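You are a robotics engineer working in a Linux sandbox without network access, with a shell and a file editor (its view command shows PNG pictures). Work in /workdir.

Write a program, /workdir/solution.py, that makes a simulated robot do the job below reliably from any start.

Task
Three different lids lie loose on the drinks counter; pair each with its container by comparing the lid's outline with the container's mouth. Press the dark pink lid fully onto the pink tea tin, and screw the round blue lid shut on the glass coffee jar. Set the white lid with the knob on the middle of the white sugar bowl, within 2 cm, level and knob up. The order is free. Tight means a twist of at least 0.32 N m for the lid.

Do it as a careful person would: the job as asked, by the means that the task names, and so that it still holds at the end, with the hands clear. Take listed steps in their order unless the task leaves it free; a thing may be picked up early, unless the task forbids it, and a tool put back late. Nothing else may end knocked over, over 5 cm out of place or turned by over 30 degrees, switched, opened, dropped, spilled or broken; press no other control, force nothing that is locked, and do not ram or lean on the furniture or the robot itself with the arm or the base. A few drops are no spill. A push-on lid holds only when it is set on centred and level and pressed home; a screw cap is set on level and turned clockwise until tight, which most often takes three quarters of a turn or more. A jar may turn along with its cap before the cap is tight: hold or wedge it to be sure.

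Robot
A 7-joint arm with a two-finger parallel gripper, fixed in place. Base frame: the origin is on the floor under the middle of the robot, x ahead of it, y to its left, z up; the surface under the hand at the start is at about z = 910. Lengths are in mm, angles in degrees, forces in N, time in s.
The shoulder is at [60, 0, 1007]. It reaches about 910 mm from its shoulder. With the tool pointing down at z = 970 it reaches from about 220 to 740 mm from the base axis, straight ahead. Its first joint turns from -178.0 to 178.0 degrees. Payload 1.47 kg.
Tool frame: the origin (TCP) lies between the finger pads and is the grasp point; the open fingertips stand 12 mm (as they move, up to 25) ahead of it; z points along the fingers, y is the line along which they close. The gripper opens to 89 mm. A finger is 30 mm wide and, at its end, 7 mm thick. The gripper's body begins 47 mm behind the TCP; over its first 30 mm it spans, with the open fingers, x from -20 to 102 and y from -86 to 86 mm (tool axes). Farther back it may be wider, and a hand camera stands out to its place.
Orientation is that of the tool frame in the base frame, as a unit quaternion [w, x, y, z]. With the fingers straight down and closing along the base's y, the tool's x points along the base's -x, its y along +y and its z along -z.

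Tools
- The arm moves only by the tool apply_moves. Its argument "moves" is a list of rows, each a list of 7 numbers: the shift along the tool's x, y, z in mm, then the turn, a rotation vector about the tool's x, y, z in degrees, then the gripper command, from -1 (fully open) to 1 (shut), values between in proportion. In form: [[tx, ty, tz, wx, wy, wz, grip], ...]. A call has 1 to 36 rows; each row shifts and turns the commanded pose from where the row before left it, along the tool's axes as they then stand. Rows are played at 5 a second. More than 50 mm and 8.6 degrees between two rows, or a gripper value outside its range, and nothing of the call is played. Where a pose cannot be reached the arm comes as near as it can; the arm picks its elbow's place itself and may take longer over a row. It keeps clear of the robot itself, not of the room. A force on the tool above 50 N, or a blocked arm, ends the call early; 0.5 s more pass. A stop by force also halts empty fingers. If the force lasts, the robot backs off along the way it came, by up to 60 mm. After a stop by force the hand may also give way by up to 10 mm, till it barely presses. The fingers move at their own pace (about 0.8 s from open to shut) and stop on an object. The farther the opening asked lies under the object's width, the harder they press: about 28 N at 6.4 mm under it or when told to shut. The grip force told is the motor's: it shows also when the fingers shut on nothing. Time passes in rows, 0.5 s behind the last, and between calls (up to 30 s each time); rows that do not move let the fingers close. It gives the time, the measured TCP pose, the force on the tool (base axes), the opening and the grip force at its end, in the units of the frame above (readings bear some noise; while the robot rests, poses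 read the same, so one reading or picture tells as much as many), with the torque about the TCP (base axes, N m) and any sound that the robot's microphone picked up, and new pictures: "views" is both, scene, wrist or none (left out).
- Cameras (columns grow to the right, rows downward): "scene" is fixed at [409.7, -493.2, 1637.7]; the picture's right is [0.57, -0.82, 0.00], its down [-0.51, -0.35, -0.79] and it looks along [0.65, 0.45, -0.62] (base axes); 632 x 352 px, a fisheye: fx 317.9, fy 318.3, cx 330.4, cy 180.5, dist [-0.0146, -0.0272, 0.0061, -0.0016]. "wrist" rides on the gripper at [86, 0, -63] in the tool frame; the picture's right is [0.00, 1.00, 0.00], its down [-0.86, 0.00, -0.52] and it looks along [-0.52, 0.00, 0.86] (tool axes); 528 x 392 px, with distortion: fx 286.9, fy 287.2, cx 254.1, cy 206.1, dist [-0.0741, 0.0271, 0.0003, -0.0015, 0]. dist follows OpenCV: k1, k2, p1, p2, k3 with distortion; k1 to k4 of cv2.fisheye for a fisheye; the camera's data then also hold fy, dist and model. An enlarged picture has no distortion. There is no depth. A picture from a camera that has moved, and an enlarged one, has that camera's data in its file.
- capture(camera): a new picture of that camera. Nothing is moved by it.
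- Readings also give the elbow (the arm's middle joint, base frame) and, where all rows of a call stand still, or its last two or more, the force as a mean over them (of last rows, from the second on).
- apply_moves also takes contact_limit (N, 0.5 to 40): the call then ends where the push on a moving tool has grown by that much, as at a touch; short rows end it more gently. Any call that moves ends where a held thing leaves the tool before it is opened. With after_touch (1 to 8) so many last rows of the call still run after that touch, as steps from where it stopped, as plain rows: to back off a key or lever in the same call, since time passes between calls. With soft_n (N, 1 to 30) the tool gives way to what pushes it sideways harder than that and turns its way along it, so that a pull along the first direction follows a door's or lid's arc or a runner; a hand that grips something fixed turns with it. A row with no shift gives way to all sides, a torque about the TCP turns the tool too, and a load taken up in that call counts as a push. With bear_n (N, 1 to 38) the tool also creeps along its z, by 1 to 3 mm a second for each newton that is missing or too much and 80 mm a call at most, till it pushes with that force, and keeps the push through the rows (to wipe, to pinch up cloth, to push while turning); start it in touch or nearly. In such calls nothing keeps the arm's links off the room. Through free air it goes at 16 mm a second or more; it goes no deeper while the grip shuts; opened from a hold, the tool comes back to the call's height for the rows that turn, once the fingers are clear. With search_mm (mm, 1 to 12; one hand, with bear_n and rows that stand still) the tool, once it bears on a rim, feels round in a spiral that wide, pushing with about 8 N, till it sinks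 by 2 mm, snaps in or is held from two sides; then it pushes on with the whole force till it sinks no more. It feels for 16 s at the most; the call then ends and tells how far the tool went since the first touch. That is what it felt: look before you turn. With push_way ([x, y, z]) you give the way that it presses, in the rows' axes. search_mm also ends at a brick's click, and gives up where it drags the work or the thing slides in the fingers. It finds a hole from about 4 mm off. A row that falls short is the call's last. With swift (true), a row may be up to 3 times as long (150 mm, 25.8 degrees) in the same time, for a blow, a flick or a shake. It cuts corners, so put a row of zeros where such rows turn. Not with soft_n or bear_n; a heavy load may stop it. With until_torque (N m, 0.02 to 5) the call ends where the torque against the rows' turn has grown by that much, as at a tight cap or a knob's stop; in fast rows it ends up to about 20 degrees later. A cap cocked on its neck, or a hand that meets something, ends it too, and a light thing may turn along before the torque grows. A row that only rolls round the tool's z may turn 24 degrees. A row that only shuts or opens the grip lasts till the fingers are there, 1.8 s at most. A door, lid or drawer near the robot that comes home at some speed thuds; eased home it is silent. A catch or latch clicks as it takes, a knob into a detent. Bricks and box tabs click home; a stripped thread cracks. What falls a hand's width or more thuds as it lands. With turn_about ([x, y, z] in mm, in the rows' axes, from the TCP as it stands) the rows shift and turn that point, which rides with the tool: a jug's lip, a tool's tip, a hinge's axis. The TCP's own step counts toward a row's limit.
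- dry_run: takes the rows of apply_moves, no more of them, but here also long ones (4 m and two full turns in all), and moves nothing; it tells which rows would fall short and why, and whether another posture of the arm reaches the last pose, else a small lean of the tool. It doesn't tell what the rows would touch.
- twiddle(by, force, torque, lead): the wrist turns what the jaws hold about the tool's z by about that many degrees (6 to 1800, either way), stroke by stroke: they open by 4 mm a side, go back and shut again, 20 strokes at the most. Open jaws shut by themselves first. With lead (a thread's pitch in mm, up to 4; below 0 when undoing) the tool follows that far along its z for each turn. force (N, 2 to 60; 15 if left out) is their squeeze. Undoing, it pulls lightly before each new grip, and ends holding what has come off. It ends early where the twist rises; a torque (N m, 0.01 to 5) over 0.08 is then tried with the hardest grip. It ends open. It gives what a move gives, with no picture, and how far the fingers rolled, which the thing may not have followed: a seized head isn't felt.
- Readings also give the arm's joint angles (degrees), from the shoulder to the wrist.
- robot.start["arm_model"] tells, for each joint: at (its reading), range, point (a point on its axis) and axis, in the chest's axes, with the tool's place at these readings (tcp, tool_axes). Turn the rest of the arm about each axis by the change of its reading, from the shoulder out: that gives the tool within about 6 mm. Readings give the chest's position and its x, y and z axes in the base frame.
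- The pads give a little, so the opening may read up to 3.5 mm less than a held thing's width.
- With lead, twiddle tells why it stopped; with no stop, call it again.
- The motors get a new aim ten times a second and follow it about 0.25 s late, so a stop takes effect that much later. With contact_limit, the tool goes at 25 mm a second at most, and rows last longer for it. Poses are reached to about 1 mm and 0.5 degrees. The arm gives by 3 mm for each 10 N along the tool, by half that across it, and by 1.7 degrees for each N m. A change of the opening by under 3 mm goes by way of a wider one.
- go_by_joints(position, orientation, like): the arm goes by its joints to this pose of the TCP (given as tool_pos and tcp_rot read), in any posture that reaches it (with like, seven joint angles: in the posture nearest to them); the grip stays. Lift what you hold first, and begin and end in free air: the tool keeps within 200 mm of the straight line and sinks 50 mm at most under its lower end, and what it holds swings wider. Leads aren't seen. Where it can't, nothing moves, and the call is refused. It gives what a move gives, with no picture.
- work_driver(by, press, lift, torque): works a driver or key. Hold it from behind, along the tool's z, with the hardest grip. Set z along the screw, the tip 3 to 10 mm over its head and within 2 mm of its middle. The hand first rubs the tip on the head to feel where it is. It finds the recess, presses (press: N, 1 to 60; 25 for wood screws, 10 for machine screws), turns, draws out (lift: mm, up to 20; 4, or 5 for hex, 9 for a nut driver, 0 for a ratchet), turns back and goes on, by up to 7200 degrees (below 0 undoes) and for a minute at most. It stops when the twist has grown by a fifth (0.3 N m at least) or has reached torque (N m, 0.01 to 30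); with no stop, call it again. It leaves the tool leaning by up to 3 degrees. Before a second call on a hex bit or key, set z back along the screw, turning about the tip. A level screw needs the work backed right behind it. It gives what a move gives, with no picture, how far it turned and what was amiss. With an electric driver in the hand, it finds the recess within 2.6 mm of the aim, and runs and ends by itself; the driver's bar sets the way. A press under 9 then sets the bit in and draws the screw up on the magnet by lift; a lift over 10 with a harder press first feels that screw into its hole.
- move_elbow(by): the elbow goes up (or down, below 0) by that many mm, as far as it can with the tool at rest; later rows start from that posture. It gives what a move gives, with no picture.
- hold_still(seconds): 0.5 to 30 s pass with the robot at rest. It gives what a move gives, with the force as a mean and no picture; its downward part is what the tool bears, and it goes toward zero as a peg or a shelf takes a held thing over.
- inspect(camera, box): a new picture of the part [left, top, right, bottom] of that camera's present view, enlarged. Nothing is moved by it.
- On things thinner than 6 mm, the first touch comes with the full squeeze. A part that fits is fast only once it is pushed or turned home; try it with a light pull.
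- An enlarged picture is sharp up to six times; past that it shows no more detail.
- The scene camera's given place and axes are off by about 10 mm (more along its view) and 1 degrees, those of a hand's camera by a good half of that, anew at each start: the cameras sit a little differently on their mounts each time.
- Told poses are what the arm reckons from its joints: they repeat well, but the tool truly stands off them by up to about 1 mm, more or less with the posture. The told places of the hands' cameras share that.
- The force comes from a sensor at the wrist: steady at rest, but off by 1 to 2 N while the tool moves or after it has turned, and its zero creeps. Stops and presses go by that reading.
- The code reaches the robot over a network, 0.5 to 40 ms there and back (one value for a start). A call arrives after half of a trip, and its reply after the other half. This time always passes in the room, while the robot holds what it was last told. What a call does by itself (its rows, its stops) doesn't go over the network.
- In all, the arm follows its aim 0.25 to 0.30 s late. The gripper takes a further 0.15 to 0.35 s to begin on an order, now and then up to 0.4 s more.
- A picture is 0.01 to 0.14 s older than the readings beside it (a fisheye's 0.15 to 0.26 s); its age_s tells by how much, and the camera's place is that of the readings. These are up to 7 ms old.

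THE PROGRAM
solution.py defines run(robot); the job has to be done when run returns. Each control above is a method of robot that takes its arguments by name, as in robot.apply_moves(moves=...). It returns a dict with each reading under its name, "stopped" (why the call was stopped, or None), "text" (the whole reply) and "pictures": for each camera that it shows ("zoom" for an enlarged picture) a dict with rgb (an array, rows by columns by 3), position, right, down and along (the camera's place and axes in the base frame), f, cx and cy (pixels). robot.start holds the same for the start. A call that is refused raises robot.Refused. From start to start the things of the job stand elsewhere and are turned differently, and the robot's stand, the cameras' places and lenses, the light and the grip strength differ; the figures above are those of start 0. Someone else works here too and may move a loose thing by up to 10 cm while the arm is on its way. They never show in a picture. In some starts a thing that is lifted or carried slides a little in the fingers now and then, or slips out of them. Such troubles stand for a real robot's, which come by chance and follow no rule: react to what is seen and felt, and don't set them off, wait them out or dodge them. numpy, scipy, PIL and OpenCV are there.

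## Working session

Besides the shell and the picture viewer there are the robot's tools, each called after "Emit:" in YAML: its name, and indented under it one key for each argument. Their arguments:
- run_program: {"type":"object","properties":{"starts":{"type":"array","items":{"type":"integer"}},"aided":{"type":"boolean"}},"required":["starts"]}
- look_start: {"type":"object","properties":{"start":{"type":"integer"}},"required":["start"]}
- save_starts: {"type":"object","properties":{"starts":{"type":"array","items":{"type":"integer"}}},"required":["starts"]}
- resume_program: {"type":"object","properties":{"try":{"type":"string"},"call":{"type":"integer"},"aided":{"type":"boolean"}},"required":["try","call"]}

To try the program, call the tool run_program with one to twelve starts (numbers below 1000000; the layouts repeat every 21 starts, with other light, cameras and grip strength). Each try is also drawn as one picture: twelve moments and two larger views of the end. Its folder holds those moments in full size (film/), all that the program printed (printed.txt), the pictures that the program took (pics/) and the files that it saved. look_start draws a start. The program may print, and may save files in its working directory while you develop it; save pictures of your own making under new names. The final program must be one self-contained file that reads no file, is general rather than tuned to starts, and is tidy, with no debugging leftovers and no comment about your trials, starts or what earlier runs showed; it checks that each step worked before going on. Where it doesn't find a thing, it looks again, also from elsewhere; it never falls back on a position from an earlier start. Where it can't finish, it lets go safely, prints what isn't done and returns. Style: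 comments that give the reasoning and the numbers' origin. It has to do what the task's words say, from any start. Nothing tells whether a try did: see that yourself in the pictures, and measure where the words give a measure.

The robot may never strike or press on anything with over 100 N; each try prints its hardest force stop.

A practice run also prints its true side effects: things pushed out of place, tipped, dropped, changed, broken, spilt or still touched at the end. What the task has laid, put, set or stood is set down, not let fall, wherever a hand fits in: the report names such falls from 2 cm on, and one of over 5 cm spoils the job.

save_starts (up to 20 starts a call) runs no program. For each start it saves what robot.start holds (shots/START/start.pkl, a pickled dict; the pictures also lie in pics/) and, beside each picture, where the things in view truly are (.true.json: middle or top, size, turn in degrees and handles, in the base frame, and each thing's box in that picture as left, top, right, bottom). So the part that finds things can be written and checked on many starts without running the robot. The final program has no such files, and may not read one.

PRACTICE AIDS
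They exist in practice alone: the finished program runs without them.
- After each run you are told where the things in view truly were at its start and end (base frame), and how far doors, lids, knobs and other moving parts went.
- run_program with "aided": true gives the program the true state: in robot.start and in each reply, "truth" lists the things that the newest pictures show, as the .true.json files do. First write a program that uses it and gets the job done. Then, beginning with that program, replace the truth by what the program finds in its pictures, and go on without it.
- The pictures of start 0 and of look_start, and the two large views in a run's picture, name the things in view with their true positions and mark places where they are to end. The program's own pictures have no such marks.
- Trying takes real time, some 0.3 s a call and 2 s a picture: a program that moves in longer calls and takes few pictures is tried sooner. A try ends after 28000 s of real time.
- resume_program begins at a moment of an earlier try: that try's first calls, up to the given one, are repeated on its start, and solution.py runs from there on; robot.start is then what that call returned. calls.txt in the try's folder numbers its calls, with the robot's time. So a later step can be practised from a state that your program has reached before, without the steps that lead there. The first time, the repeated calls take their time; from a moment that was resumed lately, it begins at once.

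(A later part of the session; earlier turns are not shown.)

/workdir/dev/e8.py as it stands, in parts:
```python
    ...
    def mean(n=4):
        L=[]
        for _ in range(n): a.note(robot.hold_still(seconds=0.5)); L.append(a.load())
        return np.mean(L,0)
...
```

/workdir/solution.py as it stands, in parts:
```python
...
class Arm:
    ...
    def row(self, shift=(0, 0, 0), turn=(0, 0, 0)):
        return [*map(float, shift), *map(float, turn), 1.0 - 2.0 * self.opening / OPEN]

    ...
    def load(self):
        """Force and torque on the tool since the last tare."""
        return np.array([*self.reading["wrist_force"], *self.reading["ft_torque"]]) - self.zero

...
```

```bash
cd /workdir; python3 - <<'E'
import cv2,numpy as np,glob,json
T={125:(659,345,390,327,614,570),126:(422,470,264,344,570,520),127:(710,388,226,279,544,191),128:(522,351,325,394,525,616),129:(718,148,417,301,715,412),130:(488,498,29,671,240,659),131:(810,116,382,274,553,288),132:(482,429,210,397,520,550),133:(581,267,395,291,724,296),134:(445,250,371,441,551,439),135:(686,374,503,338,637,542),136:(597,175,505,304,680,299),137:(386,-598,320,-440,590,-594),138:(548,-247,698,-15,691,-394),139:(645,308,426,382,619,529),140:(633,286,327,398,570,380),141:(589,-351,720,-246,708,-445),142:(657,308,269,332,474,539),143:(572,221,228,379,615,521),144:(25,-707,291,-565,440,-509),145:(573,249,404,261,567,489)}
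ims=[]
for s,t in T.items():
    P=sorted(glob.glob(f'runs/04[59]_start{s}/pics/*wrist.png'))[-6:]; row=[]
    for p in ([*t[0:2],985],[*t[2:4],965],[*t[4:6],1015]):
        o=[]
        for f in P:
            c=json.load(open(f[:-3]+'json')); d=np.array(p)-c['position']; z=d@c['along']
            u,v=c['cx']+c['f']*(d@c['right'])/z,c['cy']+c['f']*(d@c['down'])/z
            if z>0: o.append((abs(u-254) if v>230 else abs(abs(u-254)-130),f,u,v,z))
        _,f,u,v,z=min(o); w=int(287*170/z)
        im=cv2.getRectSubPix(cv2.imread(f),(w,w),(u,v)); im=cv2.resize(im,(150,150),interpolation=cv2.INTER_CUBIC); row.append(np.uint8(np.clip(im*(115/im.mean()),0,255)))
    im=np.hstack(row); cv2.putText(im,str(s),(3,16),0,.55,(0,255,255),2); ims.append(cv2.copyMakeBorder(im,0,3,0,8,0))
cv2.imwrite('dev/ends049.png',np.vstack([np.hstack(ims[i:i+3]) for i in range(0,21,3)]))
E
cmp solution.py runs/049_start145/solution.py && echo same; grep -n -i -E "trial|start [0-9]|earlier run|debug|todo|# DEV" solution.py; for s in 128 131; do sed -n 28,100p runs/045_start$s/calls.txt | sed 's/ s apply_moves/m/; s/ s capture/C/; s/ s hold_still/H/' | tr '\n' ';'; echo; done
```

```text
same
28 45.9 s go_by_joints;29 62.1m;30 62.1C;31 65.0m;32 65.0C;33 66.0m;34 67.0m;35 69.1m;36 70.1H;37 72.3m;38 73.2m;39 74.3m;40 75.3H;41 77.2m;42 78.8m;43 80.6m;44 81.8 s go_by_joints;45 84.5m;46 84.5C;47 85.9m;48 85.9C;49 87.3m;50 87.3C;51 88.8m;52 88.8C;53 90.2m;54 90.2C;55 91.7m;56 91.7C;57 98.1m;58 98.1C;59 111.4m;60 113.5m;61 114.8 s go_by_joints;62 118.2m;63 118.2C;64 121.2m;65 121.2C;66 122.2m;67 124.3m;68 125.3H;69 127.4m;70 128.4m;71 132.3m;72 132.3C;73 133.3m;74 134.3m;75 135.3H;76 138.2m;77 139.5m;78 141.1m;79 142.3m;80 142.3C;81 143.3m;82 144.2m;83 146.0m;84 147.0H;85 149.0m;86 150.0m;87 150.9m;88 151.8m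;89 152.8m;90 153.7m;91 154.7m;92 155.6m;93 156.9m;94 158.8m;95 160.4m;96 160.4C;97 162.9m;98 165.6m;99 165.6C;100 167.0m;
28 39.6m;29 39.6C;30 42.4m;31 42.4C;32 61.4m;33 61.4C;34 65.5m;35 65.5C;36 66.5m;37 67.4m;38 69.6m;39 70.6H;40 72.5m;41 73.5m;42 78.6m;43 78.6C;44 79.7m;45 80.6m;46 81.6H;47 83.8m;48 85.7m;49 87.2m;50 87.3C;51 89.3m;52 92.0m;53 92.0C;54 93.4m;55 93.5C;56 94.8m;57 94.9C;58 96.7m;59 96.7C;60 101.2m;61 101.2C;62 102.7m;63 102.7C;64 104.2m;65 104.2C;66 118.6m;67 120.0m;68 123.7m;69 123.7C;70 127.4m;71 128.6 s move_elbow;72 128.7C;73 129.7m;74 132.0m;75 133.0H;76 134.9m;77 135.8m;78 138.6m;79 139.6H;80 141.8m;81 142.7m;82 145.0m;83 147.7m;84 147.7C;85 149.1m;86 149.1C;87 150.6m;88 150.6C;89 152.0m;90 152.0C;91 153.4m;92 153.4C;93 157.1m;94 157.1C;95 168.3m;96 170.4m;97 171.6 s go_by_joints;98 174.5m;99 174.5C;100 175.5m;
```

View /workdir/dev/ends049.png

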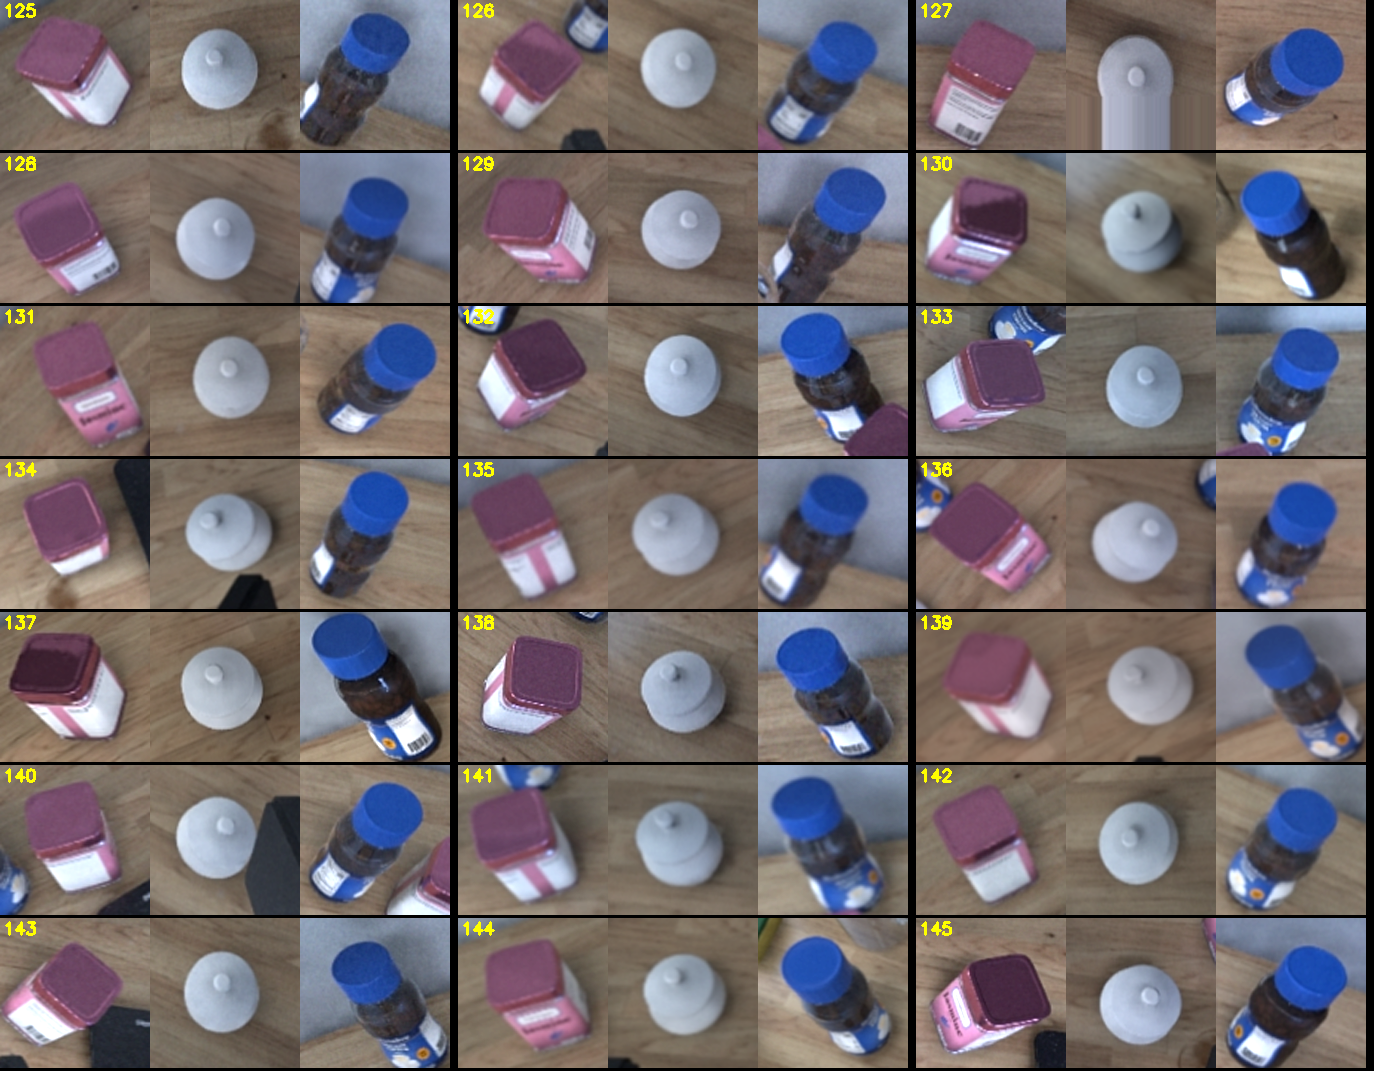

